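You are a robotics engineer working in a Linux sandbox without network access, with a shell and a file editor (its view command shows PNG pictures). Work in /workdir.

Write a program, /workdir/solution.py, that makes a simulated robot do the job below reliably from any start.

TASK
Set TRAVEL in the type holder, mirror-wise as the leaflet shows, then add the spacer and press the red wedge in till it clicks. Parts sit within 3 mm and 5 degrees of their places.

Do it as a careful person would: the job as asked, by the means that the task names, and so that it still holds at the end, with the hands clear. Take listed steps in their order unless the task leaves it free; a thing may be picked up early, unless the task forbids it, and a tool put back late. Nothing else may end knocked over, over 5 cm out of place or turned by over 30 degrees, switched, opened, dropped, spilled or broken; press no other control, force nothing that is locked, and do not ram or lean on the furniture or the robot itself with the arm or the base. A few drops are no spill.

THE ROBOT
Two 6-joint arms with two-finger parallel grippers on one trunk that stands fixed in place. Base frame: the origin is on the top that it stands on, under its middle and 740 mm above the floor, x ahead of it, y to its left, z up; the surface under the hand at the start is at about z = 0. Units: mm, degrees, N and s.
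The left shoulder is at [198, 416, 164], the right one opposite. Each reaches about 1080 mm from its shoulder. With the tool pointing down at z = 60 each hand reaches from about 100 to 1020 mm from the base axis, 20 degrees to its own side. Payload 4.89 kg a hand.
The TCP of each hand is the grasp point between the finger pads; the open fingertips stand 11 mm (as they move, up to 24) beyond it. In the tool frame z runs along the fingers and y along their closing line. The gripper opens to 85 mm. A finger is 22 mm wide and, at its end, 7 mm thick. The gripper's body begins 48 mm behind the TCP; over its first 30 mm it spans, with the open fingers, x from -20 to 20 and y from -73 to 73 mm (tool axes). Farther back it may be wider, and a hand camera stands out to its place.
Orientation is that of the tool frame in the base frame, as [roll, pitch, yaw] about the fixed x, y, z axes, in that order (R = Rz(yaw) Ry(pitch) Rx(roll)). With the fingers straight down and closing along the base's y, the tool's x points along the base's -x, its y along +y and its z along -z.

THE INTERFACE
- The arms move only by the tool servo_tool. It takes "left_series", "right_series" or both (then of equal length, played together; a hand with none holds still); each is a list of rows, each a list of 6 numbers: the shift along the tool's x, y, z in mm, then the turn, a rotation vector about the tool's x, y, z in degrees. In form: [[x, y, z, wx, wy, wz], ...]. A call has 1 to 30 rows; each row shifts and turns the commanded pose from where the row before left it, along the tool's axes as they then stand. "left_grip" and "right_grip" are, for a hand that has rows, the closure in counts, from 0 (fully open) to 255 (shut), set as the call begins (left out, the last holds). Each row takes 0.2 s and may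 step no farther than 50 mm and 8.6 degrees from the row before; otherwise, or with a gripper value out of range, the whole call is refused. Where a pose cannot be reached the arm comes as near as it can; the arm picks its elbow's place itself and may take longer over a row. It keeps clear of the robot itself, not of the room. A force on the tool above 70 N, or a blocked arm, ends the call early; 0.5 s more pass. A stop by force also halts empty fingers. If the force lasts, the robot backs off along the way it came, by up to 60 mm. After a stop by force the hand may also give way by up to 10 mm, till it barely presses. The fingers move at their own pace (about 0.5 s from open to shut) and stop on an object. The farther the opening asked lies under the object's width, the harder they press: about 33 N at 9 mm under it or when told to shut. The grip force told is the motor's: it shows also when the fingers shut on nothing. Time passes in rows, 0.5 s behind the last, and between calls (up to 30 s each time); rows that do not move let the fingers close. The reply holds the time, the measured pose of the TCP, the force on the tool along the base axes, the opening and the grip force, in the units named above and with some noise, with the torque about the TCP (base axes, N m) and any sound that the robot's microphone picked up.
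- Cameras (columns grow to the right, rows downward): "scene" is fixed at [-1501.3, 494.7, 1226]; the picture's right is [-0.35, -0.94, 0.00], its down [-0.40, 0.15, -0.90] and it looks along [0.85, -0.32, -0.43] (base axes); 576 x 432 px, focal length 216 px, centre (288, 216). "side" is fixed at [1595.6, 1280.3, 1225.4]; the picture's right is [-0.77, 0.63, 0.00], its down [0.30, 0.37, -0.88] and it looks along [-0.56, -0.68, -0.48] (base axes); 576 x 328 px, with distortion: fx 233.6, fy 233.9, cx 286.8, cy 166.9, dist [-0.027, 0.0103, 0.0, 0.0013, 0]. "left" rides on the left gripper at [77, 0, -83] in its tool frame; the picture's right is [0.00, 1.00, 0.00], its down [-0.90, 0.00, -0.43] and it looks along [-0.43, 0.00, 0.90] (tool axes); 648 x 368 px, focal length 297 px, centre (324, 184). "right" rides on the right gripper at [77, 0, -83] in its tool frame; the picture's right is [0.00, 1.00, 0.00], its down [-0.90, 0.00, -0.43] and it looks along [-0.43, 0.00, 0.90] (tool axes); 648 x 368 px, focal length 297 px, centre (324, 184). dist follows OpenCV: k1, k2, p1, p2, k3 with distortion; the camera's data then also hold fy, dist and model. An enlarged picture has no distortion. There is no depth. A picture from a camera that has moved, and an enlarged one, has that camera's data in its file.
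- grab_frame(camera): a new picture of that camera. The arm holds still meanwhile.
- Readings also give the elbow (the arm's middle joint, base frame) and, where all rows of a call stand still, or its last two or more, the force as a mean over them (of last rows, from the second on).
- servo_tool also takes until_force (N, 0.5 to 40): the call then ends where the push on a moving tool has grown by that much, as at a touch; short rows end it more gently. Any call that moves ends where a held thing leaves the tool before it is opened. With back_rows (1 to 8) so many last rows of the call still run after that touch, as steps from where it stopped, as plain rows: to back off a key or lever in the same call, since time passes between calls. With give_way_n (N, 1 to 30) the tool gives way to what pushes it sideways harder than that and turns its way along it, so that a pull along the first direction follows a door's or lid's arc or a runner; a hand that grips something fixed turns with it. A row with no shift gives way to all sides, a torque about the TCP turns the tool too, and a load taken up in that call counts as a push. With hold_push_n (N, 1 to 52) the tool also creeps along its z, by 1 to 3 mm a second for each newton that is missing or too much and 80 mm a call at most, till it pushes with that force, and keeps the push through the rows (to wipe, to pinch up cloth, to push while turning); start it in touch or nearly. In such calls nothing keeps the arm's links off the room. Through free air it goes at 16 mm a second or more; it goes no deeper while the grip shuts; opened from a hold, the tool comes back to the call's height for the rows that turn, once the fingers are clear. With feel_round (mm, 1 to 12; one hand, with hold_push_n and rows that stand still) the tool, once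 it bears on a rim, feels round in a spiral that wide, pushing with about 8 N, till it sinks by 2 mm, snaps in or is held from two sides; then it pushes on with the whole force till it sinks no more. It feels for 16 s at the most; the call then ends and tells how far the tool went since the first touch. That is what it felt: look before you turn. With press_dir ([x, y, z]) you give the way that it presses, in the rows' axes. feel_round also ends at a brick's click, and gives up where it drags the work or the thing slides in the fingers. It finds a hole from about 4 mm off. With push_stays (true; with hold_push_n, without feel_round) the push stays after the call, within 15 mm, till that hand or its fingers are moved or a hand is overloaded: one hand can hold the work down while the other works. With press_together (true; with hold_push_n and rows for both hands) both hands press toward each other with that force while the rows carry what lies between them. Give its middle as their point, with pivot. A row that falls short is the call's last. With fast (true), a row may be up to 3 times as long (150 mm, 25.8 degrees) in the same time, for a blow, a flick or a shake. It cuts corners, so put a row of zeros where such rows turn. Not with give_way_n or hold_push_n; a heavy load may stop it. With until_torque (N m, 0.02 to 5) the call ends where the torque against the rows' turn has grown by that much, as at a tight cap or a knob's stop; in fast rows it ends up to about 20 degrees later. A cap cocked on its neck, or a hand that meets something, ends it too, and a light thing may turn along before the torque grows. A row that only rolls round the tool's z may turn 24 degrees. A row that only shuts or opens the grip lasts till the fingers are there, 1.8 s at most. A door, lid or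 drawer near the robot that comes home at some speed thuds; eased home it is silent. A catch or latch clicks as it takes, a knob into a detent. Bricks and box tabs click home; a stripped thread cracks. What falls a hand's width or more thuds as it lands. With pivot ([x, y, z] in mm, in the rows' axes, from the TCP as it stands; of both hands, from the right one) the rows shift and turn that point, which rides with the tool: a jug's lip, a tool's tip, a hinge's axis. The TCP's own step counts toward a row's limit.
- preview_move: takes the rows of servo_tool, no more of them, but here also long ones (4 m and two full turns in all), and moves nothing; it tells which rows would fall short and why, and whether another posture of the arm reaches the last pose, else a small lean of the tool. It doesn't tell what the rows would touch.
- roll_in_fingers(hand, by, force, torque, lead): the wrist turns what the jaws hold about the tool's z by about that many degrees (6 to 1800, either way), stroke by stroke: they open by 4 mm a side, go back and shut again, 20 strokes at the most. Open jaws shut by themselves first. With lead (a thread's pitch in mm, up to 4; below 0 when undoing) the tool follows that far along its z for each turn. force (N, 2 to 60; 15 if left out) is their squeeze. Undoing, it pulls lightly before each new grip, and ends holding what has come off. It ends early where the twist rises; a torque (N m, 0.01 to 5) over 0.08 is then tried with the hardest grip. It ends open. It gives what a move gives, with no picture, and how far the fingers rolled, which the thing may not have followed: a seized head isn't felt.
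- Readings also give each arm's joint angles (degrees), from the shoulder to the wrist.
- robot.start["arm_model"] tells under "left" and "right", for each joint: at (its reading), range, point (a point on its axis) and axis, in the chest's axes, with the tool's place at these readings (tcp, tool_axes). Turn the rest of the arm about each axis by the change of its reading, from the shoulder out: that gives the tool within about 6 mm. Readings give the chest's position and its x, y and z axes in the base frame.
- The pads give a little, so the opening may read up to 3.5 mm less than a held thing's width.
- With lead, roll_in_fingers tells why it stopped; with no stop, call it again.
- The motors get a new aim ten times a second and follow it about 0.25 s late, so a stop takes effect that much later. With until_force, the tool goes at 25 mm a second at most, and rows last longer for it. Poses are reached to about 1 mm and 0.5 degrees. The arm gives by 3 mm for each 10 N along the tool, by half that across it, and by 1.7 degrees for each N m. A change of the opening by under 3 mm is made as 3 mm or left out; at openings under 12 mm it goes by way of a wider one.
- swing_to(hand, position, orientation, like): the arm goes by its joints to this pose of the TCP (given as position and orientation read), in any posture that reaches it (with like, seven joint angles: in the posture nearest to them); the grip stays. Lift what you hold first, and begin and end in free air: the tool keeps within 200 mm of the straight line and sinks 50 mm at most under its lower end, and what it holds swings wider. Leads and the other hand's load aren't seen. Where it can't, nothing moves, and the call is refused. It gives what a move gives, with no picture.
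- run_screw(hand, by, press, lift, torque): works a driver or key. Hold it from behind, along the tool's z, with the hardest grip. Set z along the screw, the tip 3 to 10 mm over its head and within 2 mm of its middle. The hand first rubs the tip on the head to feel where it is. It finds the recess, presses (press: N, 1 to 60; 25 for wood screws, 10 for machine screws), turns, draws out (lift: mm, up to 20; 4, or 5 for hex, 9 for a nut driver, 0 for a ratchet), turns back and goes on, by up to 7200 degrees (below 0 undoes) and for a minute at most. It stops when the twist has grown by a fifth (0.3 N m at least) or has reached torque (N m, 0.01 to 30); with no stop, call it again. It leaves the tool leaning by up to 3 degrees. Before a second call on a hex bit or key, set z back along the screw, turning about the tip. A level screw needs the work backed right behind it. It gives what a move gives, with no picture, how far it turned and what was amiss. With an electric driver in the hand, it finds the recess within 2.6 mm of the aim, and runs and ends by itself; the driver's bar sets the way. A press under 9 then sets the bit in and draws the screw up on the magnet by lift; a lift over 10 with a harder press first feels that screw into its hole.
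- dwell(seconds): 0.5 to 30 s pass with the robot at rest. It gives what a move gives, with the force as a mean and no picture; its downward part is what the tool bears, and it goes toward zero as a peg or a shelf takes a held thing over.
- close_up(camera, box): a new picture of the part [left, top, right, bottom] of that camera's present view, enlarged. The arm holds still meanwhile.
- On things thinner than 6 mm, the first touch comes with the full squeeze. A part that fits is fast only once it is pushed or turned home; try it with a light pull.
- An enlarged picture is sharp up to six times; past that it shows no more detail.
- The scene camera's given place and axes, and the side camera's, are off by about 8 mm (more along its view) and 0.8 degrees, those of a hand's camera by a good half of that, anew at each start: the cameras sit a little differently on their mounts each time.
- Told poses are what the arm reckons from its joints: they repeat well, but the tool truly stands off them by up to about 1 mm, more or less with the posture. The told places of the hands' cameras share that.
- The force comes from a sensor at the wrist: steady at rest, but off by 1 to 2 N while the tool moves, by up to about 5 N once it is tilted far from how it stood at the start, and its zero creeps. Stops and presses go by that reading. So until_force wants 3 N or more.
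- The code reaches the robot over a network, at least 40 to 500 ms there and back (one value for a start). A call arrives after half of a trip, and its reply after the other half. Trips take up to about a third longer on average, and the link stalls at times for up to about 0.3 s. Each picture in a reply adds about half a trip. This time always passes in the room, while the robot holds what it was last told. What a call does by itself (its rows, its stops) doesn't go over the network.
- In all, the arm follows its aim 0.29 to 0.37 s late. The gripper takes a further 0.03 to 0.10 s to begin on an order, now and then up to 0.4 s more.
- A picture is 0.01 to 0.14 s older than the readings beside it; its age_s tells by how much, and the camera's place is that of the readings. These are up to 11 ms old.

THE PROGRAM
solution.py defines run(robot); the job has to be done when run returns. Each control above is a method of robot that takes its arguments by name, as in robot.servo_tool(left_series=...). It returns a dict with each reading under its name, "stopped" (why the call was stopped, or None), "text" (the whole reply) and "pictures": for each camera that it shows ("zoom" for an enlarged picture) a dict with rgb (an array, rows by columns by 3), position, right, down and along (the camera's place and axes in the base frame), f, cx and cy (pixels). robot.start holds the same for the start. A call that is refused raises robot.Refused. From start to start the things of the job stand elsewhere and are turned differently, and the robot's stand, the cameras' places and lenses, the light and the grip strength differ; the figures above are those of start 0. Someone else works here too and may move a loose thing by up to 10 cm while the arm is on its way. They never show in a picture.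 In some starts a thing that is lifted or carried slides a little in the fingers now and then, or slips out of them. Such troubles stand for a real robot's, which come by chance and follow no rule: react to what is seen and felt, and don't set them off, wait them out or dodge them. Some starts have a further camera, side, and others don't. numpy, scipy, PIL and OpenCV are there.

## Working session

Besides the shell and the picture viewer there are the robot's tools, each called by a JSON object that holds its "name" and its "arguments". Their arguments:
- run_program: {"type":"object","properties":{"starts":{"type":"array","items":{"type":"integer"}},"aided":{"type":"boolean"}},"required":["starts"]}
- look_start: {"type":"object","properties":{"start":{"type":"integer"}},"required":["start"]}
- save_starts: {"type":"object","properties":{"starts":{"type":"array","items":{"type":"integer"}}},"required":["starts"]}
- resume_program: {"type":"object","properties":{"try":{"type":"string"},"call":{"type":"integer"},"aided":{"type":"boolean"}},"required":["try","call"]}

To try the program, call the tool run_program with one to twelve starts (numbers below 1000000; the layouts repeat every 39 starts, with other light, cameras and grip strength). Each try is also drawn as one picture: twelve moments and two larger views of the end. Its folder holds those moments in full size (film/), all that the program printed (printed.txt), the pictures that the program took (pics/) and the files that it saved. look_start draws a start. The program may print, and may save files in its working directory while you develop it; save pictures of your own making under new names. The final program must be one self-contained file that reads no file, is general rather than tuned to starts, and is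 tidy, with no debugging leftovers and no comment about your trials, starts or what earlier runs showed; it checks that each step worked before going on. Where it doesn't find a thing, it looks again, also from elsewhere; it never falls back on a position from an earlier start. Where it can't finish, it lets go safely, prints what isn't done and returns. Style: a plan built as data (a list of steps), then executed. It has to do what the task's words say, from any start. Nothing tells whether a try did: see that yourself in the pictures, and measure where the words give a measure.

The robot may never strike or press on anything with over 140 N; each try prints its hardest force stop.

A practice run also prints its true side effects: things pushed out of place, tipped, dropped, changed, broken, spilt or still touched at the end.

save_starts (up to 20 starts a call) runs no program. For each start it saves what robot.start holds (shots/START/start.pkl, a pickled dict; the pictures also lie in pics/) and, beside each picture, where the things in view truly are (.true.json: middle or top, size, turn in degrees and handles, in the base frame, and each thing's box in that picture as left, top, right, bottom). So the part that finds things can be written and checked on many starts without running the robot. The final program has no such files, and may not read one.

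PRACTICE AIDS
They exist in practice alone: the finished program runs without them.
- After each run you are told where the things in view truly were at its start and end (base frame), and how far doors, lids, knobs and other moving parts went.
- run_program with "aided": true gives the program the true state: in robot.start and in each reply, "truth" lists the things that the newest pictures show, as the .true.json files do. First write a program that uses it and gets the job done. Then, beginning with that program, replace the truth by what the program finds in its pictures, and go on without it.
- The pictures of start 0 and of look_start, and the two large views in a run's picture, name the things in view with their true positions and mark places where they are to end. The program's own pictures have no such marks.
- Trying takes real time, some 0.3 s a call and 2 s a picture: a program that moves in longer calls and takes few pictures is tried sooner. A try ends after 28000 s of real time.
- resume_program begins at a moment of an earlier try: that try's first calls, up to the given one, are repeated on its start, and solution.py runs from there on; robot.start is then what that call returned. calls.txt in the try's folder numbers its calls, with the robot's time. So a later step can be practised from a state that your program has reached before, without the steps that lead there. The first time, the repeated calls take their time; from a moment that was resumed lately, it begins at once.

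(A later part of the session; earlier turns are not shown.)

```bash
cd /workdir && sed -n 100,142p src/b_kin.py; sed -n 1,34p src/c_vision.py; cat src/d_scene.py src/e_arm.py
```

```text
def joints_for(side, tool):
    """The joint angles for a tool pose, elbow up and wrist outward; None beyond reach."""
    tool = MIRROR[side] @ tool @ MIRROR[side]
    tool_x, tool_z = tool[:3, 0], tool[:3, 2]
    centre = tool[:3, 3] - HAND * tool_z - ARM_FOOT
    radius = np.hypot(*centre[:2])
    if radius < SIDE_OFFSET + 10:
        return None
    j1 = np.arctan2(centre[1], centre[0]) - np.arcsin(SIDE_OFFSET / radius)
    j1 = (j1 + np.pi) % (2 * np.pi) - np.pi
    out, across = np.array([np.cos(j1), np.sin(j1), 0]), np.array([-np.sin(j1), np.cos(j1), 0])
    lean = np.arctan2(-tool_z @ out, -tool_z[2])
    link = np.cos(lean) * out - np.sin(lean) * UP
    wrist = centre - WRIST * link
    ahead, above = wrist @ out, wrist[2]
    bend = (ahead ** 2 + above ** 2 - UPPER_ARM ** 2 - FOREARM ** 2) / (2 * UPPER_ARM * FOREARM)
    if abs(bend) >= 1:
        return None
    j3 = np.arccos(bend)
    j2 = np.arctan2(ahead, above) - np.arctan2(FOREARM * np.sin(j3), UPPER_ARM + FOREARM * bend)
    j5 = np.pi / 2 - np.arcsin(np.clip(tool_z @ across, -1, 1))
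    j6 = np.arctan2(-link @ -tool[:3, 1], -link @ tool_x)
    return np.degrees([j1, j2, j3, j2 + j3 - lean, j5, j6])


def arm_balls(side, joints):
    frames = MIRROR[side] @ np.array(arm_frames(joints))
    return np.einsum('nij,nj->ni', frames[BALL_FRAMES], BALL_PLACES)[:, :3]


OTHER_ARM = {'left': arm_balls('right', joints_for('right', PARKED['right'])),
             'right': arm_balls('left', joints_for('left', PARKED['left']))}


def self_margin(side, balls):
    """How far an arm keeps from the robot itself, the other arm parked."""
    radii = BALL_RADII
    own = cdist(balls[HAND_BALLS], balls[TRUNK_BALLS]) - radii[HAND_BALLS, None] - radii[TRUNK_BALLS]
    other = cdist(balls, OTHER_ARM[side]) - radii[:, None] - radii
    post = np.linalg.norm(balls[:, :2] - HEAD_POST, axis=1) - radii - HEAD_POST_RADIUS
    return min(own.min(), other.min(), post.min())


# ---------------------------------------------------------------- seeing

MOUNT_DOUBT = np.array([4.0, 4.0, 6.0, 0.6, 0.6, 0.6])
TABLE_GREEN = 0.09


def sample(image, pixels):
    """The image's values at these pixels, zero outside."""
    flat = np.float32(pixels).reshape(-1, 2)
    grid = np.resize(flat, (len(flat) // 512 + 1, 512, 2))
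    values = cv2.remap(image, grid, None, cv2.INTER_LINEAR).reshape(-1, *image.shape[2:])
    return values[:len(flat)].reshape(*pixels.shape[:-1], *image.shape[2:])


def greenness(tone):
    return tone[..., 1] - (tone[..., 0] + tone[..., 2]) / 2


def redness(tone):
    return tone[..., 0] - tone[..., 1]


def yellowness(tone):
    return (tone[..., 0] + tone[..., 1]) / 2 - tone[..., 2]


class Picture:
    """A picture of a hand's camera.  It follows later changes of that camera's correction."""

    def __init__(self, data, correction, tool, opening):
        self.rgb = np.ascontiguousarray(data['rgb'], np.uint8)
        self.tone = np.log(self.rgb + np.float32(25))
        self.told = pose(np.column_stack([data['right'], data['down'], data['along']]), data['position'])
        self.focal, self.centre = data['f'], np.array([data['cx'], data['cy']]) - 0.5
# ---------------------------------------------------------------- what stands on the table

Care = namedtuple('Care', 'reach gap intrusion')
CARES = (Care(8, 1.5, 0), Care(4, 1.2, 25), Care(4, 0.3, 60), Care(1, 0.3, 120), Care(1, -1, 300))
CELL, MAP_CORNER, TALLEST, FOREARM_CLEAR = 10.0, np.array([-500.0, -700.0]), 300.0, 170.0
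CELLS = MAP_CORNER + CELL * np.moveaxis(np.indices((150, 190)), 0, -1)


def grown(hull, margin):
    """A hull's corners with a level margin round them."""
    return np.vstack([hull + (margin * np.cos(a), margin * np.sin(a), 0) for a in np.radians(range(0, 360, 45))])


class Room:
    """The free room over the table: known things as upright boxes, all else as a map of heights."""

    def __init__(self, hulls, table, heights, swings):
        self.table, self.heights, self.swings = table, heights, swings
        boxes = [cv2.minAreaRect(np.float32(hull[:, :2])) for hull in hulls]
        self.axes = np.reshape([turn('z', angle)[:2, :2].T for _, _, angle in boxes], (-1, 2))
        self.middles = (self.axes * np.repeat([box[0] for box in boxes], 2, axis=0).reshape(-1, 2)).sum(1)
        self.halves = np.ravel([box[1] for box in boxes]) / 2
        self.tops = np.array([hull[:, 2].max() for hull in hulls])

    def apart(self, points):
        """Each point's distance from the known things; negative inside."""
        beside = np.abs(points[:, :2] @ self.axes.T - self.middles) - self.halves
        apart = np.maximum(np.maximum(beside[:, ::2], beside[:, 1::2]), points[:, 2:] - self.tops)
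        return apart.min(1, initial=np.inf)

    def gap(self, points):
        """The least distance of the points from the table and the known things, up to 15 mm."""
        low = points[points[:, 2] < self.tops.max(initial=0) + 15]
        return min(self.apart(low).min(initial=15), points[:, 2].min() - self.table)

    def intrusion(self, points):
        """How deep the points reach into room that was not seen to be empty."""
        cells = np.clip(np.round((points[:, :2] - MAP_CORNER) / CELL), 0, np.array(self.heights.shape) - 1)
        return (self.heights[tuple(cells.astype(int).T)] - points[:, 2]).max()

    def margins(self, side, tool, outline, least_reach=-np.inf):
        """How near the arm comes to the robot itself and to known things, and how deep it reaches into unseen room."""
        joints = joints_for(side, tool)
        if joints is None or joints[0] > self.swings[side] or np.any(joints != np.clip(joints, *JOINT_RANGE.T)):
            return Care(-np.inf, 0, 0)
        balls = arm_balls(side, joints)
        if (reach := self_margin(side, balls)) < least_reach:
            return Care(reach, 0, 0)
        forearm = balls[FOREARM_BALLS, None] + BALL_RADII[FOREARM_BALLS, None, None] * UNDERSIDE
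        points = np.vstack([apply(tool, outline), forearm[forearm[..., 2] < FOREARM_CLEAR]])
        return Care(reach, self.gap(points), self.intrusion(points))

    def allows(self, side, tool, opening, care):
        reach, gap, intrusion = self.margins(side, tool, hand_points(round(opening)), care.reach)
        return reach >= care.reach and gap >= care.gap and intrusion <= care.intrusion

    def way_out(self, load, hand):
        """The level shift that takes a load from under or beside other things before it is lifted."""
        for distance in (0, 4, 8, 12):
            shifts = [way for way in grown(np.zeros((1, 3)), distance) if self.apart(load + way).min() > 2.5]
            if shifts:
                return max(shifts, key=lambda way: self.apart(np.vstack([load, hand]) + way).min())
        return np.zeros(3)

    def hides(self, points, eye):
        toward = (eye - points) / np.linalg.norm(eye - points, axis=1, keepdims=True)
        rays = points[:, None] + np.array([1.5, 4, 8, 13, 19, 26])[:, None] * toward[:, None]
        return (self.apart(rays.reshape(-1, 3)) < -0.2).reshape(rays.shape[:2]).any(1)


class Scene:
    """Where things were last seen.  Spares are the hulls of letters that the word does not need."""

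    def __init__(self):
        self.holder, self.places, self.spares, self.pictures = None, {}, [], []
        self.heights = np.full(CELLS.shape[:2], TALLEST)
        self.bare, self.case = np.zeros(CELLS.shape[:2], bool), []

    @property
    def table(self):
        return 0.0 if self.holder is None else self.holder[2, 3] - RIM_HEIGHT

    def holder_hulls(self):
        return [] if self.holder is None else [apply(self.holder, box_corners(*box)) for box in HOLDER_BOXES]

    def part_hulls(self, without=None):
        return [apply(at, part.corners) for part, at in self.places.items() if part is not without]

    def room(self, without=None):
        hulls = self.holder_hulls() + self.part_hulls(without) + self.spares
        return Room(hulls, self.table, self.heights, {side: self.swing(side) for side in MIRROR})

    def swing(self, side):
        """How far an arm may turn inward: where the table goes on behind it, things may stand in its shoulder's way."""
        behind = CELLS - apply(MIRROR[side], ARM_FOOT)[:2]
        return 5 if self.bare[(behind[..., 0] < -360) & (np.abs(behind[..., 1]) < 300)].sum() > 100 else 180

    def is_set(self, part, tolerance):
        """Whether the part was last seen at its place, within tolerance (mm) and 4 degrees."""
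        if part not in self.places:
            return False
        misses = [difference(self.holder @ part.place, self.places[part] @ alike) for alike in part.alike]
        return any(np.linalg.norm(miss[:3]) < tolerance and np.linalg.norm(miss[3:]) < 4 for miss in misses)

    def chart(self):
        """Map how tall unknown things may be: room is empty where the table or the type case shows through it."""
        known = [grown(hull, 7) for hull in self.holder_hulls() + self.part_hulls()]
        levels = np.arange(0, TALLEST + 1, 15)
        points = np.stack([np.dstack([CELLS, np.full(CELLS.shape[:2], self.table + z)]) for z in levels], axis=2)
        empty = np.zeros(points.shape[:3], bool)
        empty[..., -1] = True
        for picture in self.pictures:
            green = cv2.blur(greenness(picture.tone), (3, 3)) > TABLE_GREEN
            wooden = cv2.blur(yellowness(picture.tone), (9, 9)) > 0.05
            through = green | (wooden * picture.silhouette(self.case) + picture.silhouette(known) > 0)
            pixels = picture.project(points)
            empty |= sample(cv2.erode(through * picture.in_view, None), pixels) > 0.5
            self.bare |= sample(green * picture.in_view, pixels[:, :, 0]) > 0.5
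        tall = ndimage.maximum_filter(levels[empty.argmax(2)], 3)
        self.heights = self.table + np.where(tall > 0, tall, -TALLEST)

    def free_spots(self, without):
        """Places on the bare table with room round them, the handiest first."""
        points = np.column_stack([CELLS.reshape(-1, 2), np.full(self.bare.size, self.table)])
        room = np.minimum(ndimage.distance_transform_edt(self.bare).ravel() * CELL, self.room(without).apart(points))
        far = np.linalg.norm(points - self.holder[:3, 3], axis=1)
        merit = np.where(room > 40, np.minimum(room, 80) - 0.2 * far, -np.inf)
        spots = []
        while len(spots) < 8 and merit.max() > -np.inf:
            spots.append(points[merit.argmax(), :2])
            merit[np.linalg.norm(points[:, :2] - spots[-1], axis=1) < 70] = -np.inf
        return spots


# ---------------------------------------------------------------- moving

ROW_STEP, ROW_TURN, MOST_ROWS = 36.0, 7.5, 30
TRAVEL_LEVELS = (0, 110, 150, 220, 300, 400)


def in_rows(poses, step=ROW_STEP):
    """The poses after the first, with others put between them so that each is one row from the last."""
    result = []
    for a, b in zip(poses, poses[1:]):
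        six = difference(a, b)
        count = int(max(np.linalg.norm(six[:3]) / step, np.linalg.norm(six[3:]) / ROW_TURN)) + 1
        result += [a @ twist(six * k / count) for k in range(1, count + 1)]
    return result


def way_between(side, start, goal, level):
    """Up to the level, over by the joints, and down; None where the arm cannot get that high."""
    ends = [raised(end, max(level - end[2, 3], 0)) for end in (start, goal)]
    joints = [joints_for(side, end) for end in ends]
    if any(angles is None for angles in joints):
        return None
    count = int(np.abs(joints[1] - joints[0]).max() / 6) + 2
    over = [tool_at(side, angles) for angles in np.linspace(*joints, count)]
    for tool, height in zip(over, np.linspace(ends[0][2, 3], ends[1][2, 3], count)):
        tool[2, 3] = height
    return in_rows([start] + over + [goal])


class Arm:
    """One arm with its gripper and camera.  aim is the pose that it has been told to hold."""

    def __init__(self, robot, side):
        self.robot, self.side = robot, side
        self.correction, self.calibrated, self.sounds = np.zeros(6), False, set()
        self.read(robot.start)
        self.aim = self.tool

    def read(self, reply):
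        rotation = Rotation.from_euler('xyz', reply[self.side + '_orientation'], degrees=True)
        self.tool = pose(rotation.as_matrix(), reply[self.side + '_position'])
        self.force = np.array(reply[self.side + '_wrist_force'])
        self.opening = reply[self.side + '_gripper_width']
        self.sounds.add(str(reply.get('heard')))

    def send(self, poses, opening=None, **options):
        """One call of the servo; gives why it was stopped, if it was."""
        options[self.side + '_series'] = [difference(a, b).tolist() for a, b in zip([self.aim] + poses, poses)]
        if opening is not None:
            options[self.side + '_grip'] = int(np.clip(round(3 * (FULL_OPENING - opening)), 0, 255))
        try:
            reply = self.robot.servo_tool(**options)
        except self.robot.Refused as refusal:
            raise Trouble(f'a move was refused: {refusal}')
        self.read(reply)
        self.aim = self.tool if reply['stopped'] else poses[-1]
        return reply['stopped']

    def follow(self, poses, opening=None, touch=None):
        """Run through the poses; with touch (N), end at a touch and tell whether there was one."""
        for first in range(0, len(poses), MOST_ROWS):
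            stopped = self.send(poses[first:first + MOST_ROWS], opening, **({'until_force': touch} if touch else {}))
            if stopped and touch and 'force on the tool' in stopped:
                return True
            miss = difference(self.aim, self.tool)
            if stopped or np.linalg.norm(miss[:3]) > (10 if touch else 6) or np.linalg.norm(miss[3:]) > 2.5:
                self.aim = self.tool
                raise Trouble(stopped) if stopped else OutOfReach('the arm fell short of its aim')
            self.aim = self.aim @ twist(0.4 * miss)
        return False

    def line(self, goal, step=ROW_STEP, **options):
        return self.follow(in_rows([self.aim, goal], step), **options)

    def grip(self, opening):
        self.follow([self.aim], opening)

    def travel(self, goal, room, opening=None, load=np.empty((0, 3))):
        """Go to the goal by the lowest way that keeps clear; load is what it holds, in the tool frame."""
        outline = np.vstack([hand_points(round(max(self.opening, opening or 0))), load])

        def risk(tool):
            reach, gap, intrusion = room.margins(self.side, tool, outline)
            return (tool[2, 3] * (0.02 if len(load) else 0.0001) + 10 * np.clip(6 - reach, 0, 100)
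                    + 20 * max(8 - gap, 0) + max(intrusion + 10, 0))

        levels = list(TRAVEL_LEVELS)
        while ways := {level: way for level in levels if (way := way_between(self.side, self.aim, goal, level))}:
            level = min(ways, key=lambda level: sum(map(risk, ways[level])))
            with contextlib.suppress(OutOfReach):
                return self.follow(ways[level], opening)
            levels = [other for other in levels if other > max(level, self.tool[2, 3])]
            if np.linalg.norm(difference(self.tool, goal)) < 20:
                break
        raise OutOfReach('the arm cannot get there')

    def visit(self, view, room):
        """Go as near to that view as the arm can."""
        with contextlib.suppress(OutOfReach):
            self.travel(view, room, FULL_OPENING)

    def look(self):
        data = self.robot.grab_frame(camera=self.side)['pictures'][self.side]
        return Picture(data, self.correction, self.tool, self.opening)

    def close_up(self, points, margin):
        """An enlarged picture of these points and a margin (mm) round them."""
        eye = self.tool @ CAMERA_POSE @ twist(self.correction)
        local = apply(np.linalg.inv(eye), points)
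        depth = np.maximum(local[:, 2:], 20)
        low = (PICTURE_SIZE / 2 + FOCAL * (local[:, :2] - margin) / depth).min(0)
        high = (PICTURE_SIZE / 2 + FOCAL * (local[:, :2] + margin) / depth).max(0)
        half = PICTURE_SIZE / 2 * np.clip(((high - low) / PICTURE_SIZE).max(), 1 / 6, 1)
        middle = np.clip((low + high) / 2, half, PICTURE_SIZE - half)
        reply = self.robot.close_up(camera=self.side, box=np.r_[middle - half, middle + half].tolist())
        return Picture(reply['pictures']['zoom'], self.correction, self.tool, self.opening)

    def views_of(self, point, room, count, distances=(200, 300)):
        """Poses from which to see the point, as unlike each other as can be, in the order of the wrist's roll."""
        for care in CARES:
            poses = [looking_at(point, distance, heading, pitch) for distance in distances
                     for pitch in (0, -12, CAMERA_PITCH) for heading in range(0, 360, 30)]
            poses = [tool for tool in poses if room.allows(self.side, tool, FULL_OPENING, care._replace(gap=15))]
            if len(poses) >= count:
                break
        traits = np.array([np.r_[(point - apply(tool, CAMERA)) / 150, tool[:3, 1] / 2] for tool in poses])
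        chosen = [0] if poses else []
        while len(chosen) < min(count, len(poses)):
            chosen.append(cdist(traits, traits[chosen]).min(1).argmax())
        return sorted((poses[k] for k in chosen), key=lambda tool: joints_for(self.side, tool)[5])
```

```bash
cd /workdir && cat src/f_plan.py src/g_look.py
```

```text
# ---------------------------------------------------------------- choosing grips

HOVER = 50.0
FINGER_ROOM = 8.0
STEEPEST_GRIP = 62.0
Grasp = namedtuple('Grasp', 'tool width cost')
Move = namedtuple('Move', 'side start grasp goal')


def grasp_within(part, approach, closing, limits, asides, cost):
    """The grip from that way whose pads cover most of the part and keep within the (normal, least) limits."""
    axes = np.column_stack([np.cross(closing, approach), closing, approach])
    width = np.ptp(part.corners @ closing)
    aside, depth = (grid.ravel() for grid in np.meshgrid(asides, np.arange(-10, 3.1, 0.25)))
    tcp = part.middle + np.outer(aside, axes[:, 0]) + np.outer(depth - tip_reach(width), approach)
    pad, inner = pad_points(width, 1.0) @ axes.T, (part.inner - part.middle) @ axes
    cover = ((np.abs(inner[:, 0] - aside[:, None]) < PAD_WIDTH / 2) & (inner[:, 2] < depth[:, None])).mean(1)
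    for normal, least in limits:
        cover[tcp @ normal + (pad @ normal).min() < least] = 0
    best = np.argmax(cover + 0.001 * (depth - np.abs(aside)))
    if cover[best] < 0.12:
        return None
    return Grasp(pose(axes, tcp[best]), width, cost + 100 * max(0.3 - cover[best], 0))


@functools.lru_cache(None)
def setting_grasps(part):
    """Grips that leave the pads clear of the rim and of the part before, upright or leaning along the channel."""
    grasps = []
    for lean, side in itertools.product(range(-40, 41, 10), (1, -1)):
        clear = apply(turn('y', max(lean, 0)), (-1, 0, 0))
        limits = [(UP, CHANNEL_DEPTH + 2), (clear, clear @ (part.width / 2, 0, BODY_HEIGHT + RELIEF) + 0.5)]
        grasps.append(grasp_within(part, apply(turn('y', lean), -UP), np.array([0, side, 0]), limits,
                                   np.arange(-15, 15.1, 0.25), abs(lean)))
    return [grasp for grasp in grasps if grasp]


@functools.lru_cache(None)
def turning_grasps(part, face, onto):
    """Grips that take the part off one face and put it down on the same or a neighbouring one."""
    downs, grasps = np.array([part.faces[face], part.faces[onto]]), []
    limits = [(-down, 2.5 - (part.corners @ down).max()) for down in downs]
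    swing = angle_between(*downs) / 2
    for closing in part.closings:
        if swing > 55 or np.abs(downs @ closing).max() > 0.01:
            continue
        for tilt, aside in itertools.product(range(-45, 46, 15), (0, 5, -5, 9, -9)):
            if swing + abs(tilt) < STEEPEST_GRIP:
                approach = apply(twist(np.r_[0, 0, 0, closing * tilt]), downs.sum(0) / np.linalg.norm(downs.sum(0)))
                grasps.append(grasp_within(part, approach, closing, limits, [aside], swing + abs(tilt) + abs(aside)))
    return [grasp for grasp in grasps if grasp]


def pressing_poses(point):
    """Poses that put the lowest part of the shut fingertips on the point, with their lean."""
    for lean, heading in itertools.product((0, 15, -15, 30, -30, 45, -45), range(0, 360, 30)):
        tool = tool_pose((0, 0, 0), heading, lean)
        tips = apply(tool, pad_points(0, 1.0))
        yield shift(*(point - tips[tips[:, 2] < tips[:, 2].min() + 0.1].mean(0))) @ tool, abs(lean)


class Planner:
    """Chooses the next move of one part: straight to its place, or first to a free spot for a new grip."""

    def __init__(self, scene, part, side, failures):
        self.scene, self.part, self.failures = scene, part, failures
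        self.room, self.spots = scene.room(part), scene.free_spots(part)
        self.sides = {name: 0 if name == side else 14 for name in MIRROR}
        self.care, self.settings, self.stages = CARES[0], [], {}

    def can_reach(self, side, tool, opening):
        """Whether the hand can come down to that pose, and has not failed there twice."""
        if -tool[2, 2] < np.cos(np.radians(STEEPEST_GRIP)) or abs(tool[2, 1]) > 0.3:
            return False
        misses = [difference(tool, failed) for name, failed in self.failures if name == side]
        return (sum(np.linalg.norm(miss) < 8 for miss in misses) < 2
                and all(self.room.allows(side, raised(tool, height), opening, self.care) for height in (0, HOVER)))

    def can_grip(self, side, at, grasp):
        return self.can_reach(side, at @ grasp.tool, grasp.width + FINGER_ROOM)

    def by_cost(self, grasps):
        return sorted(((grasp.cost + extra, side, grasp) for grasp in grasps for side, extra in self.sides.items()),
                      key=lambda option: option[0])

    def rests(self, face):
        """Poses on the free spots with that face down."""
        return [self.part.resting(self.part.faces[face], *spot, yaw, self.scene.table)
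                for spot in self.spots for yaw in range(0, 360, 30)]

    def good_rests(self, face, stops):
        """Those rests from which the part gets to its place with that many more stops."""
        if (face, stops) not in self.stages:
            self.stages[face, stops] = [at for at in self.rests(face) if self.move_from(at, stops)]
        return self.stages[face, stops]

    def move_from(self, at, stops):
        """The first move of a way to the part's place with that many stops, or None."""
        part = self.part
        if stops == 0:
            return next((Move(side, at @ alike, grasp, None) for _, side, grasp in self.settings
                         for alike in part.alike if self.can_grip(side, at @ alike, grasp)), None)
        face = part.face_down(at)
        for onto in range(len(part.faces)):
            grasps = turning_grasps(part, face, onto)
            if grasps and (goals := self.good_rests(onto, stops - 1)):
                for _, side, grasp in self.by_cost(grasps):
                    if self.can_grip(side, at, grasp):
                        for goal in goals:
                            if self.can_grip(side, goal, grasp):
                                return Move(side, at, grasp, goal)
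        return None

    def next_move(self):
        place = self.scene.holder @ self.part.place
        for self.care in CARES:
            options = [option for option in self.by_cost(setting_grasps(self.part))
                       if self.can_grip(option[1], place, option[2])]
            if options:
                self.settings = [option for option in options if option[0] < options[0][0] + 16]
                break
        for self.care in CARES:
            self.stages = {}
            for stops in range(3):
                if move := self.move_from(self.scene.places[self.part], stops):
                    return move
        raise Trouble('no grip will take it to its place')

    def way_down(self, side, grasp, face):
        """A free spot where the part can be left with this grip."""
        for self.care in CARES:
            for at in self.rests(face):
                if self.can_grip(side, at, grasp):
                    return at
        raise Trouble('there is no room to put it down')

    def press(self, point):
        """The hand and the pose with which to press on the point."""
        options = [(lean + extra, side, tool) for tool, lean in pressing_poses(point)
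                   for side, extra in self.sides.items()]
        for self.care in CARES:
            for _, side, tool in sorted(options, key=lambda option: option[0]):
                if self.can_reach(side, tool, 0):
                    return side, tool
        raise Trouble('neither hand can get at it')


# ---------------------------------------------------------------- finding things

SURVEY_HEIGHT = 400.0
SURVEY_VIEWS = [tool_pose((x, y, SURVEY_HEIGHT), heading, CAMERA_PITCH) for x, y, heading in (
    (330, 700, 180), (380, 450, 180), (320, 130, 180), (150, 190, 160), (470, 280, 180), (300, 0, 210),
    (430, 600, 230), (150, 720, 230), (400, 200, 120))]
VIEW_BEHIND = PARKED['right'] @ turn('y', 55)
GOOD_FIT, LEGIBLE = 0.7, 0.48


class Finder:
    """The two arms, of which one works while the other is parked, and what they find with their cameras."""

    def __init__(self, robot, parts):
        self.arms = {side: Arm(robot, side) for side in MIRROR}
        self.arm, self.scene = self.arms['left'], Scene()
        self.parts, self.letters = parts, [part for part in parts if part.outlines]

    def use(self, side):
        if self.arm.side != side:
            self.arm.travel(PARKED[self.arm.side], self.scene.room())
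            self.arm = self.arms[side]
        if not self.arm.calibrated:
            self.calibrate([], 0.5)

    def look_from(self, view):
        """A wide picture from there, which also goes into the map."""
        self.arm.visit(view, self.scene.room())
        self.scene.pictures.append(self.arm.look())
        return self.scene.pictures[-1]

    def find_holder(self):
        scene, found = self.scene, []
        for arm in self.arms.values():
            arm.line(raised(arm.aim, SURVEY_HEIGHT - arm.aim[2, 3]))
        self.arms['right'].visit(VIEW_BEHIND, scene.room())
        scene.pictures.append(self.arms['right'].look())
        self.arms['right'].travel(PARKED['right'], scene.room())
        for number, view in enumerate(SURVEY_VIEWS):
            picture = self.look_from(view)
            for guess, score in holder_guesses(picture):
                if score > 3 and (fit := rim_in(picture, guess)).share > 0.8:
                    found.append((score, guess, (picture, picture.project(apply(fit.at, RIM_CORNERS)))))
            if found and number >= 2:
                break
        else:
            raise Trouble('the holder is not to be seen')
        guess = max(found, key=lambda entry: entry[0])[1]
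        sightings = [sighting for _, at, sighting in found if np.linalg.norm(difference(guess, at)) < 40]
        scene.holder = fit_camera(sightings, guess, 30, self.arm.correction)
        scene.chart()
        self.calibrate(sightings, 30)

    def calibrate(self, sightings, doubt):
        """Look at the holder from several sides to learn how this hand's camera sits on its mount."""
        arm, scene, known, sharp = self.arm, self.scene, self.scene.holder, 0
        for count in (4, 7):
            for view in arm.views_of(known[:3, 3], scene.room(), count):
                self.look_from(view)
                picture = arm.close_up(apply(scene.holder, RIM_CORNERS), 22)
                fit = rim_in(picture, scene.holder)
                corners = apply(fit.at, RIM_CORNERS)
                if fit.share > 0.75 and picture.shows(corners).all():
                    sightings.append((picture, picture.project(corners)))
                    scene.holder, sharp = fit_camera(sightings, known, doubt, arm.correction), sharp + 1
            if min(sharp, len(sightings)) >= 3:
                arm.calibrated = True
                return scene.chart()
        raise Trouble('the holder does not show clearly enough')

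    def find(self, parts, near=()):
        """Look for those of the parts whose places are not known: first near the points, then everywhere."""
        scene = self.scene
        views = [(self.arm.side, view) for point in near for view in self.arm.views_of(point, scene.room(), 2, [300])]
        for side, view in views + [('left', view) for view in SURVEY_VIEWS[1:] + SURVEY_VIEWS[:1]]:
            missing = [part for part in parts if part not in scene.places]
            if not missing:
                break
            self.use(side)
            wide = self.look_from(view)
            if not near and any(part.outlines for part in missing):
                self.read_letters(wide)
            hints = [(part, hint) for part in missing if part not in scene.places and (near or not part.outlines)
                     for hint in self.hints(wide, part)]
            scene.chart()
            for part, hint in hints:
                if part not in scene.places:
                    self.inspect(part, hint)
        scene.chart()
        if missing := [part.name for part in parts if part not in scene.places]:
            raise Trouble('not found: ' + ', '.join(missing))

    def close_ups(self, wide, part, covered, count):
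        """The likeliest points for such a part in the wide picture, each with a close-up that shows it."""
        level, pictures = self.scene.table + part.height * 0.7, []
        for pixel in spots(wide, part, level, self.scene.holder_hulls() + self.scene.part_hulls() + covered)[:count]:
            point = wide.on_level(pixel, level)
            around = point + box_corners((-13, -13, -10), (13, 13, 8))
            if wide.shows(around).all():
                if not any(picture.shows(around).all() for picture in pictures):
                    pictures.append(self.arm.close_up(around, 25))
                yield point, max(pictures, key=lambda picture: picture.shows(around).sum())

    def read_letters(self, wide):
        """Note the letters that stand in the type case."""
        scene, support = self.scene, self.scene.table + CASE_FLOOR
        for point, picture in self.close_ups(wide, self.letters[0], [], 16):
            fits = {part: match_resting([picture], part, point, part.faces[:1], support) for part in self.letters}
            part = max(fits, key=lambda part: legibility(picture, part, fits[part].at))
            others = [hull for hull in scene.spares if np.linalg.norm(hull.mean(0)[:2] - point[:2]) > 14]
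            if legibility(picture, part, fits[part].at) > LEGIBLE:
                scene.places.setdefault(part, fits[part].at)
                scene.spares = others
            else:
                part = max(fits, key=lambda part: fits[part].share)
                body = refine([picture], part.body_edges, fits[part].at, (2, 2, 0, 0, 0, 8))
                if body.share < 0.55:
                    continue
                scene.spares = others + [grown(apply(body.at, part.corners), 1.5)]
            scene.case.append(grown(apply(fits[part].at, part.corners), 70))

    def hints(self, wide, part):
        """Points where a close-up shows something of the part's shape, lying any way up."""
        scene = self.scene
        fits = [match_resting([picture], part, point, part.faces, scene.table, scene.room().hides)
                for point, picture in self.close_ups(wide, part, scene.spares, 3)]
        return [apply(fit.at, part.middle) for fit in sorted(fits, key=lambda fit: -fit.share) if fit.share > 0.6]

    def inspect(self, part, point):
        """Look at the point from several sides and note the part if it is there."""
        scene, pictures = self.scene, []
        for view in self.arm.views_of(point, scene.room(), 3):
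            self.look_from(view)
            pictures.append(self.arm.close_up(point[None], 28))
        if pictures:
            fit = max((match_resting(pictures, part, point, part.faces, scene.table + support, scene.room().hides)
                       for support in (0, CASE_FLOOR)), key=lambda fit: fit.evidence)
            if any(self.confirms(picture, part, fit) for picture in pictures):
                scene.places[part] = fit.at

    @staticmethod
    def confirms(picture, part, fit):
        face_up = part.outlines and fit.at[2, 2] > 0.9
        return legibility(picture, part, fit.at) > LEGIBLE - 0.08 if face_up else fit.share > GOOD_FIT

    def resight(self, part, expected, picture=None):
        """Note where the part is if it shows at or close to that pose, and tell whether it does."""
        picture = picture or self.arm.close_up(apply(expected, part.corners), 10)
        pivot, hidden = shift(*apply(expected, part.middle)), self.scene.room(part).hides
        poses = [pivot @ turn('z', yaw) @ np.linalg.inv(pivot) @ expected for yaw in range(-15, 16, 5)]
        fit = match([picture], part, poses, 7.5, hidden)
        if self.confirms(picture, part, fit):
            self.scene.places[part] = fit.at
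            return True
        return False
```

```bash
cd /workdir && cat src/h_job.py; cat layouts.txt | head -50
```

```text
# ---------------------------------------------------------------- doing the job

SETTING_GAP = 3.0
OVER_SLOT = 36.0
HARDEST_PRESS = 58.0
SQUEEZE = 12.0


class Job(Finder):
    """The skills that the plan is made of."""

    def __init__(self, robot, parts):
        super().__init__(robot, parts)
        self.held, self.working_at, self.failures, self.traces = None, None, [], {}
        self.surveyed, self.disturbed, self.checked, self.clicked = False, False, 0, False

    def planner(self, part):
        return Planner(self.scene, part, self.arm.side, self.failures)

    def survey(self):
        self.find(self.parts)
        self.surveyed = True

    def lose(self, part, *points):
        """Forget where the part is, but keep the points near which to look for it."""
        self.scene.places.pop(part, None)
        self.traces[part] = [np.r_[point[:2], self.scene.table + 10] for point in points]

    def expect(self, part, at, what):
        if not self.resight(part, at):
            self.lose(part, at[:3, 3])
            raise Trouble(what)

    def advance(self, part):
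        """Move the part one leg of the way to its place."""
        if self.disturbed:
            self.check_row(self.parts.index(part))
        if part not in self.scene.places:
            self.find([part], self.traces[part])
        if self.scene.is_set(part, 4.5):
            return
        self.checked = min(self.checked, self.parts.index(part))
        move = self.planner(part).next_move()
        self.use(move.side)
        self.pick(part, move.start, move.grasp)
        if move.goal is None:
            self.insert(part, move.grasp)
        else:
            self.put_down(part, move.grasp, move.goal)

    def carry(self, at):
        """Bring the held part to that pose and note how it sits in the fingers; give the picture and the fit."""
        arm, (part, grasp, taken_from) = self.arm, self.held
        arm.travel(at @ grasp.tool, self.scene.room(part), load=apply(np.linalg.inv(grasp.tool), part.corners))
        self.check_grip()
        at, middle = arm.tool @ np.linalg.inv(grasp.tool), shift(*part.middle)
        picture = arm.close_up(apply(at, part.corners), 32)
        fit = match_held(picture, part, at, arm.tool)
        slid = difference(at @ middle, fit.at @ middle)
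        if seen := fit.share > GOOD_FIT and np.linalg.norm(slid[3:]) < 18:
            if np.linalg.norm(slid[:3]) < 2.5 and np.linalg.norm(slid[3:]) < 5:
                slid = np.r_[grasp.tool[:3, 1] * (grasp.tool[:3, 1] @ slid[:3]), 0, 0, 0]
            grasp = grasp._replace(tool=middle @ np.linalg.inv(middle @ twist(slid)) @ grasp.tool)
            self.held = part, grasp, taken_from
        return picture, grasp, seen

    def grips(self):
        return -3.6 < self.arm.opening - self.held[1].width < 1.5

    def check_grip(self):
        if not self.grips():
            raise Trouble(f'the fingers are {self.arm.opening:.1f} mm apart: the part is not squarely between them')

    def pick(self, part, at, grasp):
        arm, opening = self.arm, grasp.width + FINGER_ROOM
        self.working_at = at @ grasp.tool
        arm.travel(raised(self.working_at, HOVER), self.scene.room(), opening)
        self.expect(part, at, 'it is no longer where it was')
        miss, at = difference(at, self.scene.places[part]), self.scene.places[part]
        if np.linalg.norm(miss[:3]) > 4 or np.linalg.norm(miss[3:]) > 5:
            raise Trouble('it has shifted')
        tool = at @ grasp.tool
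        arm.follow(in_rows([arm.aim, raised(tool, HOVER), raised(tool, 30)], 20))
        if arm.line(tool, step=5, touch=5):
            self.lose(part, at[:3, 3])
            raise Trouble('the fingers met something on the way down')
        self.held = part, grasp, at
        arm.grip(grasp.width - SQUEEZE)
        self.check_grip()
        aside = shift(*self.scene.room(part).way_out(apply(at, part.inner), apply(tool, hand_points(round(grasp.width)))))
        arm.follow(in_rows([arm.aim, raised(tool, 3), aside @ raised(tool, 3), aside @ raised(tool, HOVER)], 15))
        self.check_grip()

    def release(self, part, grasp, at):
        """Let go, rise and see that the part stays."""
        self.arm.grip(grasp.width + FINGER_ROOM - 1)
        self.held, self.scene.places[part] = None, at
        self.arm.line(raised(self.arm.aim, HOVER), step=15)
        self.expect(part, at, 'it did not stay as it was put')

    def put_down(self, part, grasp, at, anyhow=False):
        arm, self.working_at = self.arm, at @ grasp.tool
        _, slid, _ = self.carry(raised(at, HOVER))
        if self.scene.room(part).allows(arm.side, at @ slid.tool, grasp.width + FINGER_ROOM, CARES[2]):
            grasp = slid
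        arm.follow(in_rows([arm.aim, raised(at @ grasp.tool, HOVER), raised(at @ grasp.tool, 16)], 20))
        arm.line(raised(at @ grasp.tool, -3), step=2, touch=4)
        if not anyhow and arm.tool[2, 3] > (at @ grasp.tool)[2, 3] + 7:
            raise Trouble('the hand met something before the part stood')
        self.release(part, grasp, at)

    def slot(self, part):
        """Where the part comes to stand, in the holder's frame, behind the one before it."""
        index = self.parts.index(part)
        if index == 0:
            return part.place
        before = self.parts[index - 1]
        seen = apply(np.linalg.inv(self.scene.holder) @ self.scene.places[before], before.middle)
        return shift(min(seen[0] - before.place[0, 3], 0), 0, 0) @ part.place

    def insert(self, part, grasp):
        """Lower the part into the channel, a little short of its place, and slide it up to the row."""
        arm, is_wedge = self.arm, part is self.parts[-1]
        short = shift(-SETTING_GAP, 0, 0) @ self.slot(part)
        self.working_at = self.scene.holder @ part.place @ grasp.tool
        picture, grasp, seen = self.carry(raised(self.scene.holder @ short, OVER_SLOT))
        if not seen:
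            raise Trouble('it has slid too far in the fingers')
        short = short @ grasp.tool
        rim = refine([picture], RIM_EDGES, self.scene.holder, (0.3, 1.5, 0, 0, 0, 0.5))
        holder = rim.at if rim.share > 0.5 else self.scene.holder
        along = holder[:3, 0]
        arm.sounds.clear()
        if is_wedge:
            if arm.line(raised(holder @ short, CHANNEL_DEPTH + 3), step=3, touch=5):
                raise Trouble('it met something above the channel')
            self.slide(along, SETTING_GAP + 8)
            start = shift(*(-0.4 * along)) @ arm.aim
        else:
            start = raised(holder @ short, OVER_SLOT - 6)
        self.lower(start, (holder @ short)[2, 3], holder[:3, 1])
        if not is_wedge:
            arm.line(raised(arm.aim, 0.5))
            self.slide(along, SETTING_GAP + 7 + part.place[0, 3] - self.slot(part)[0, 3])
        self.release(part, grasp, holder @ part.place)

    def slide(self, along, farthest):
        if not self.arm.line(shift(*(farthest * along)) @ self.arm.aim, step=2, touch=4):
            raise Trouble('it did not come up against the row')

    def lower(self, start, floor, across):
        """Go down till the tool is at the floor's height; where the rim is in the way, try a little aside."""
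        arm = self.arm
        for aside in (0, 0.6, -0.6, 1.2, -1.2):
            top = shift(*(aside * across)) @ start
            arm.follow(in_rows([arm.aim, raised(arm.aim, top[2, 3] - arm.aim[2, 3]), top], 10))
            arm.line(raised(top, floor - 2.5 - top[2, 3]), step=3, touch=5)
            above = arm.tool[2, 3] - floor
            if above < 7.5:
                return
            if above > CHANNEL_DEPTH + 5:
                break
            start = raised(start, floor + above + 4 - start[2, 3])
        raise Trouble(f'it stopped {above:.0f} mm above the bottom of the channel')

    def check_row(self, count):
        """See that the first so many parts stand in their places."""
        scene, unseen = self.scene, self.parts[:count]
        self.disturbed = False
        for view in self.arm.views_of(scene.holder[:3, 3], scene.room(), 4):
            if unseen:
                self.arm.visit(view, scene.room())
                picture = self.arm.close_up(apply(scene.holder, RIM_CORNERS), 8)
                unseen = [part for part in unseen
                          if not (self.resight(part, scene.holder @ part.place, picture) and scene.is_set(part, 4.5))]
        for part in unseen:
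            self.lose(part, scene.holder[:3, 3])
        if unseen:
            raise Trouble('not in place: ' + ', '.join(part.name for part in unseen))
        self.checked = count

    def press(self, wedge):
        """Push on the wedge's head with the shut fingers till it clicks."""
        if 'snap' not in self.arm.sounds:
            head = apply(self.scene.places[wedge], (0, 0, wedge.height))
            side, self.working_at = self.planner(wedge).press(head)
            self.use(side)
            arm, tool = self.arm, self.working_at
            arm.travel(raised(tool, HOVER), self.scene.room(), 0)
            self.expect(wedge, self.scene.places[wedge], 'the wedge is no longer in its place')
            tool = shift(*(apply(self.scene.places[wedge], (0, 0, wedge.height)) - head)) @ tool
            arm.line(raised(tool, 8), step=20)
            arm.sounds.clear()
            idle = arm.force[2]
            for _ in range(30):
                if 'snap' in arm.sounds or abs(arm.force[2] - idle) > HARDEST_PRESS or arm.send([raised(arm.aim, -1.5)]):
                    break
            arm.line(raised(tool, HOVER), step=15)
        self.clicked = 'snap' in self.arm.sounds
        if not self.clicked:
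            raise Trouble('it did not click')

    def recover(self):
        """After a trouble: rise clear, and put down whatever is still in the hand."""
        arm = self.arm
        if self.working_at is not None:
            self.failures.append((arm.side, self.working_at))
        self.working_at = None
        if self.held:
            part, grasp, taken_from = self.held
            self.disturbed = self.disturbed or np.linalg.norm(arm.tool[:2, 3] - self.scene.holder[:2, 3]) < 150
            if not self.grips() and (arm.opening < grasp.width or arm.tool[2, 3] < (taken_from @ grasp.tool)[2, 3] + 5):
                self.let_go()
        arm.line(raised(arm.aim, max(self.scene.table + 110 - arm.aim[2, 3], 0)), step=15)
        if self.held:
            spot = self.planner(part).way_down(arm.side, grasp, part.face_down(taken_from))
            self.put_down(part, grasp, spot, anyhow=True)

    def let_go(self):
        part, grasp, taken_from = self.held
        self.held = None
        self.lose(part, self.arm.tool[:3, 3], taken_from[:3, 3])
        self.arm.grip(max(self.arm.opening, grasp.width) + FINGER_ROOM - 1)

    def leave(self):
        """Take the hand clear; if it still holds something, first let that down where it is."""
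        arm = self.arm
        if self.held:
            with contextlib.suppress(Trouble):
                arm.line(raised(arm.aim, self.scene.table - arm.aim[2, 3]), step=4, touch=5)
            self.let_go()
        arm.line(raised(arm.aim, max(self.scene.table + 150 - arm.aim[2, 3], 0)))


Step = namedtuple('Step', 'name action is_done tries')


def make_plan(job):
    *row, wedge = job.parts

    def setting(part):
        return Step(f'set the {part.name}', lambda: job.advance(part), lambda: job.scene.is_set(part, 4.5), 14)

    def checking(name, count):
        return Step(name, lambda: job.check_row(count), lambda: job.checked >= count, 4)

    return [
        Step('find the holder', job.find_holder, lambda: job.arms['left'].calibrated, 2),
        Step('find the parts', job.survey, lambda: job.surveyed, 2),
        *[setting(part) for part in row],
        checking('check the word and the spacer', len(row)),
        setting(wedge),
        Step('press the wedge in till it clicks', lambda: job.press(wedge), lambda: job.clicked, 4),
        checking('check the locked holder', len(job.parts)),
    ]


def attempt(name, action):
    try:
        action()
        return True
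    except Trouble as trouble:
        print(f'{name}: {trouble}')
        return False


def run(robot):
    job = Job(robot, make_parts())
    plan, tried = make_plan(job), Counter()
    while (step := next((step for step in plan if not step.is_done()), None)) and tried[step.name] < step.tries:
        tried[step.name] += 1
        job.working_at = None
        if not attempt(step.name, step.action) and not any(attempt('recover', job.recover) for _ in range(4)):
            attempt('let go', job.leave)
    attempt('take the hands clear', job.leave)
    undone = [step.name for step in plan if not step.is_done()]
    print('Not done: ' + '; '.join(undone) if undone else f'{WORD} is set and the wedge has clicked in.')
0 [206.9, 921.5, 343.2] [-180.0, 0.0, -179.9] [474.9, 13.0, 295.2] [180.0, 0.2, -179.9] [-0.0, -0.0, 164.1] 297.1
      brass letter t type [277.0, 689.0, 17.0] [15.0, 17.0, 24.0] -72.0
      brass letter r type [356.0, 582.0, 17.0] [16.0, 17.0, 24.0] 108.0
      brass letter a type [359.0, 715.0, 17.0] [17.0, 17.0, 24.0] 108.0
      brass letter v type [289.0, 649.0, 17.0] [16.0, 17.0, 24.0] -72.0
      brass letter e type [371.0, 675.0, 17.0] [15.0, 17.0, 24.0] -72.0
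      brass letter l type [318.0, 702.0, 17.0] [14.0, 17.0, 24.0] 18.0
      steel spacer [364.0, 285.0, 10.0] [12.0, 17.0, 20.0] -24.0
      wooden palm [420.0, -163.0, 57.0] [119.0, 30.0, 85.0] -90.0
      passport cover [410.0, 85.0, 5.0] [98.0, 138.0, 9.0] -94.0
      foil order slip [535.0, 80.0, 0.0] [100.0, 65.0, 1.0] -96.0
      palm block [420.0, -168.0, 15.0] [75.0, 60.0, 29.0] -90.0
      finger block [285.0, -135.0, 10.0] [230.0, 56.0, 20.0] -90.0
      brass letter n type [330.0, 662.0, 17.0] [17.0, 17.0, 24.0] -72.0
1 [466.5, 578.2, 252.4] [180.0, 0.0, 180.0] [653.2, -281.7, 272.1] [-179.9, 0.0, -180.0] [-0.1, 0.2, 164.2] 297.1
      brass letter t type [357.0, 439.0, 17.0] [15.0, 17.0, 24.0] -106.0
      brass letter r type [364.0, 306.0, 17.0] [16.0, 17.0, 24.0] 74.0
      brass letter a type [440.0, 415.0, 17.0] [17.0, 17.0, 24.0] 74.0
      brass letter v type [346.0, 399.0, 17.0] [16.0, 17.0, 24.0] -106.0
      brass letter e type [428.0, 375.0, 17.0] [15.0, 17.0, 24.0] -106.0
      brass letter l type [398.0, 427.0, 17.0] [14.0, 17.0, 24.0] -16.0
      brass letter n type [387.0, 387.0, 17.0] [17.0, 17.0, 24.0] -106.0
      type case [381.0, 367.0, 6.0] [205.0, 165.0, 11.0] -106.0
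      brass letter f type [417.0, 335.0, 17.0] [14.0, 17.0, 24.0] -106.0
      brass letter p type [375.0, 347.0, 17.0] [13.0, 17.0, 24.0] -106.0
      brass letter w type [334.0, 358.0, 17.0] [20.0, 17.0, 24.0] 74.0
      brass letter k type [405.0, 294.0, 17.0] [18.0, 17.0, 24.0] -16.0
      brass letter y type [323.0, 318.0, 17.0] [18.0, 17.0, 24.0] -106.0
2 [206.7, 925.0, 329.4] [180.0, 0.0, -179.9] [473.7, 36.2, 263.5] [-180.0, 0.0, 180.0] [-0.1, 0.0, 164.0] 297.1
      brass letter t type [263.0, 558.0, 17.0] [15.0, 17.0, 24.0] -84.0
      brass letter r type [319.0, 437.0, 17.0] [16.0, 17.0, 24.0] 96.0
      brass letter a type [348.0, 567.0, 17.0] [17.0, 17.0, 24.0] 96.0
      brass letter v type [267.0, 516.0, 17.0] [16.0, 17.0, 24.0] -84.0
      brass letter e type [353.0, 525.0, 17.0] [15.0, 17.0, 24.0] -84.0
      brass letter l type [305.0, 562.0, 17.0] [14.0, 17.0, 24.0] 6.0
      passport cover [410.0, -15.0, 5.0] [98.0, 138.0, 9.0] -94.0
      foil order slip [535.0, -20.0, 0.0] [100.0, 65.0, 1.0] -96.0
      wooden palm [420.0, -263.0, 57.0] [119.0, 30.0, 85.0] -90.0
      palm block [420.0, -268.0, 15.0] [75.0, 60.0, 29.0] -90.0
      foil stamp leaflet [527.0, 393.0, 133.0] [420.0, 193.0, 265.0] -89.0
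      finger block [285.0, -235.0, 10.0] [230.0, 56.0, 20.0] -90.0
3 [207.9, 915.2, 304.5] [180.0, 0.1, -179.8] [474.6, 2.7, 256.8] [-180.0, -0.1, -180.0] [0.2, 0.0, 164.0] 297.1
      brass letter t type [293.0, 618.0, 17.0] [15.0, 17.0, 24.0] -79.0
      brass letter r type [359.0, 503.0, 17.0] [16.0, 17.0, 24.0] 101.0
      brass letter a type [378.0, 635.0, 17.0] [17.0, 17.0, 24.0] 101.0
      brass letter v type [301.0, 577.0, 17.0] [16.0, 17.0, 24.0] -79.0
      brass letter e type [386.0, 593.0, 17.0] [15.0, 17.0, 24.0] -79.0
      brass letter l type [336.0, 626.0, 17.0] [14.0, 17.0, 24.0] 11.0
      steel spacer [178.0, 316.0, 10.0] [12.0, 17.0, 20.0] -142.0
      red locking wedge [299.0, 197.0, 4.0] [14.0, 17.0, 22.0] 43.0
```

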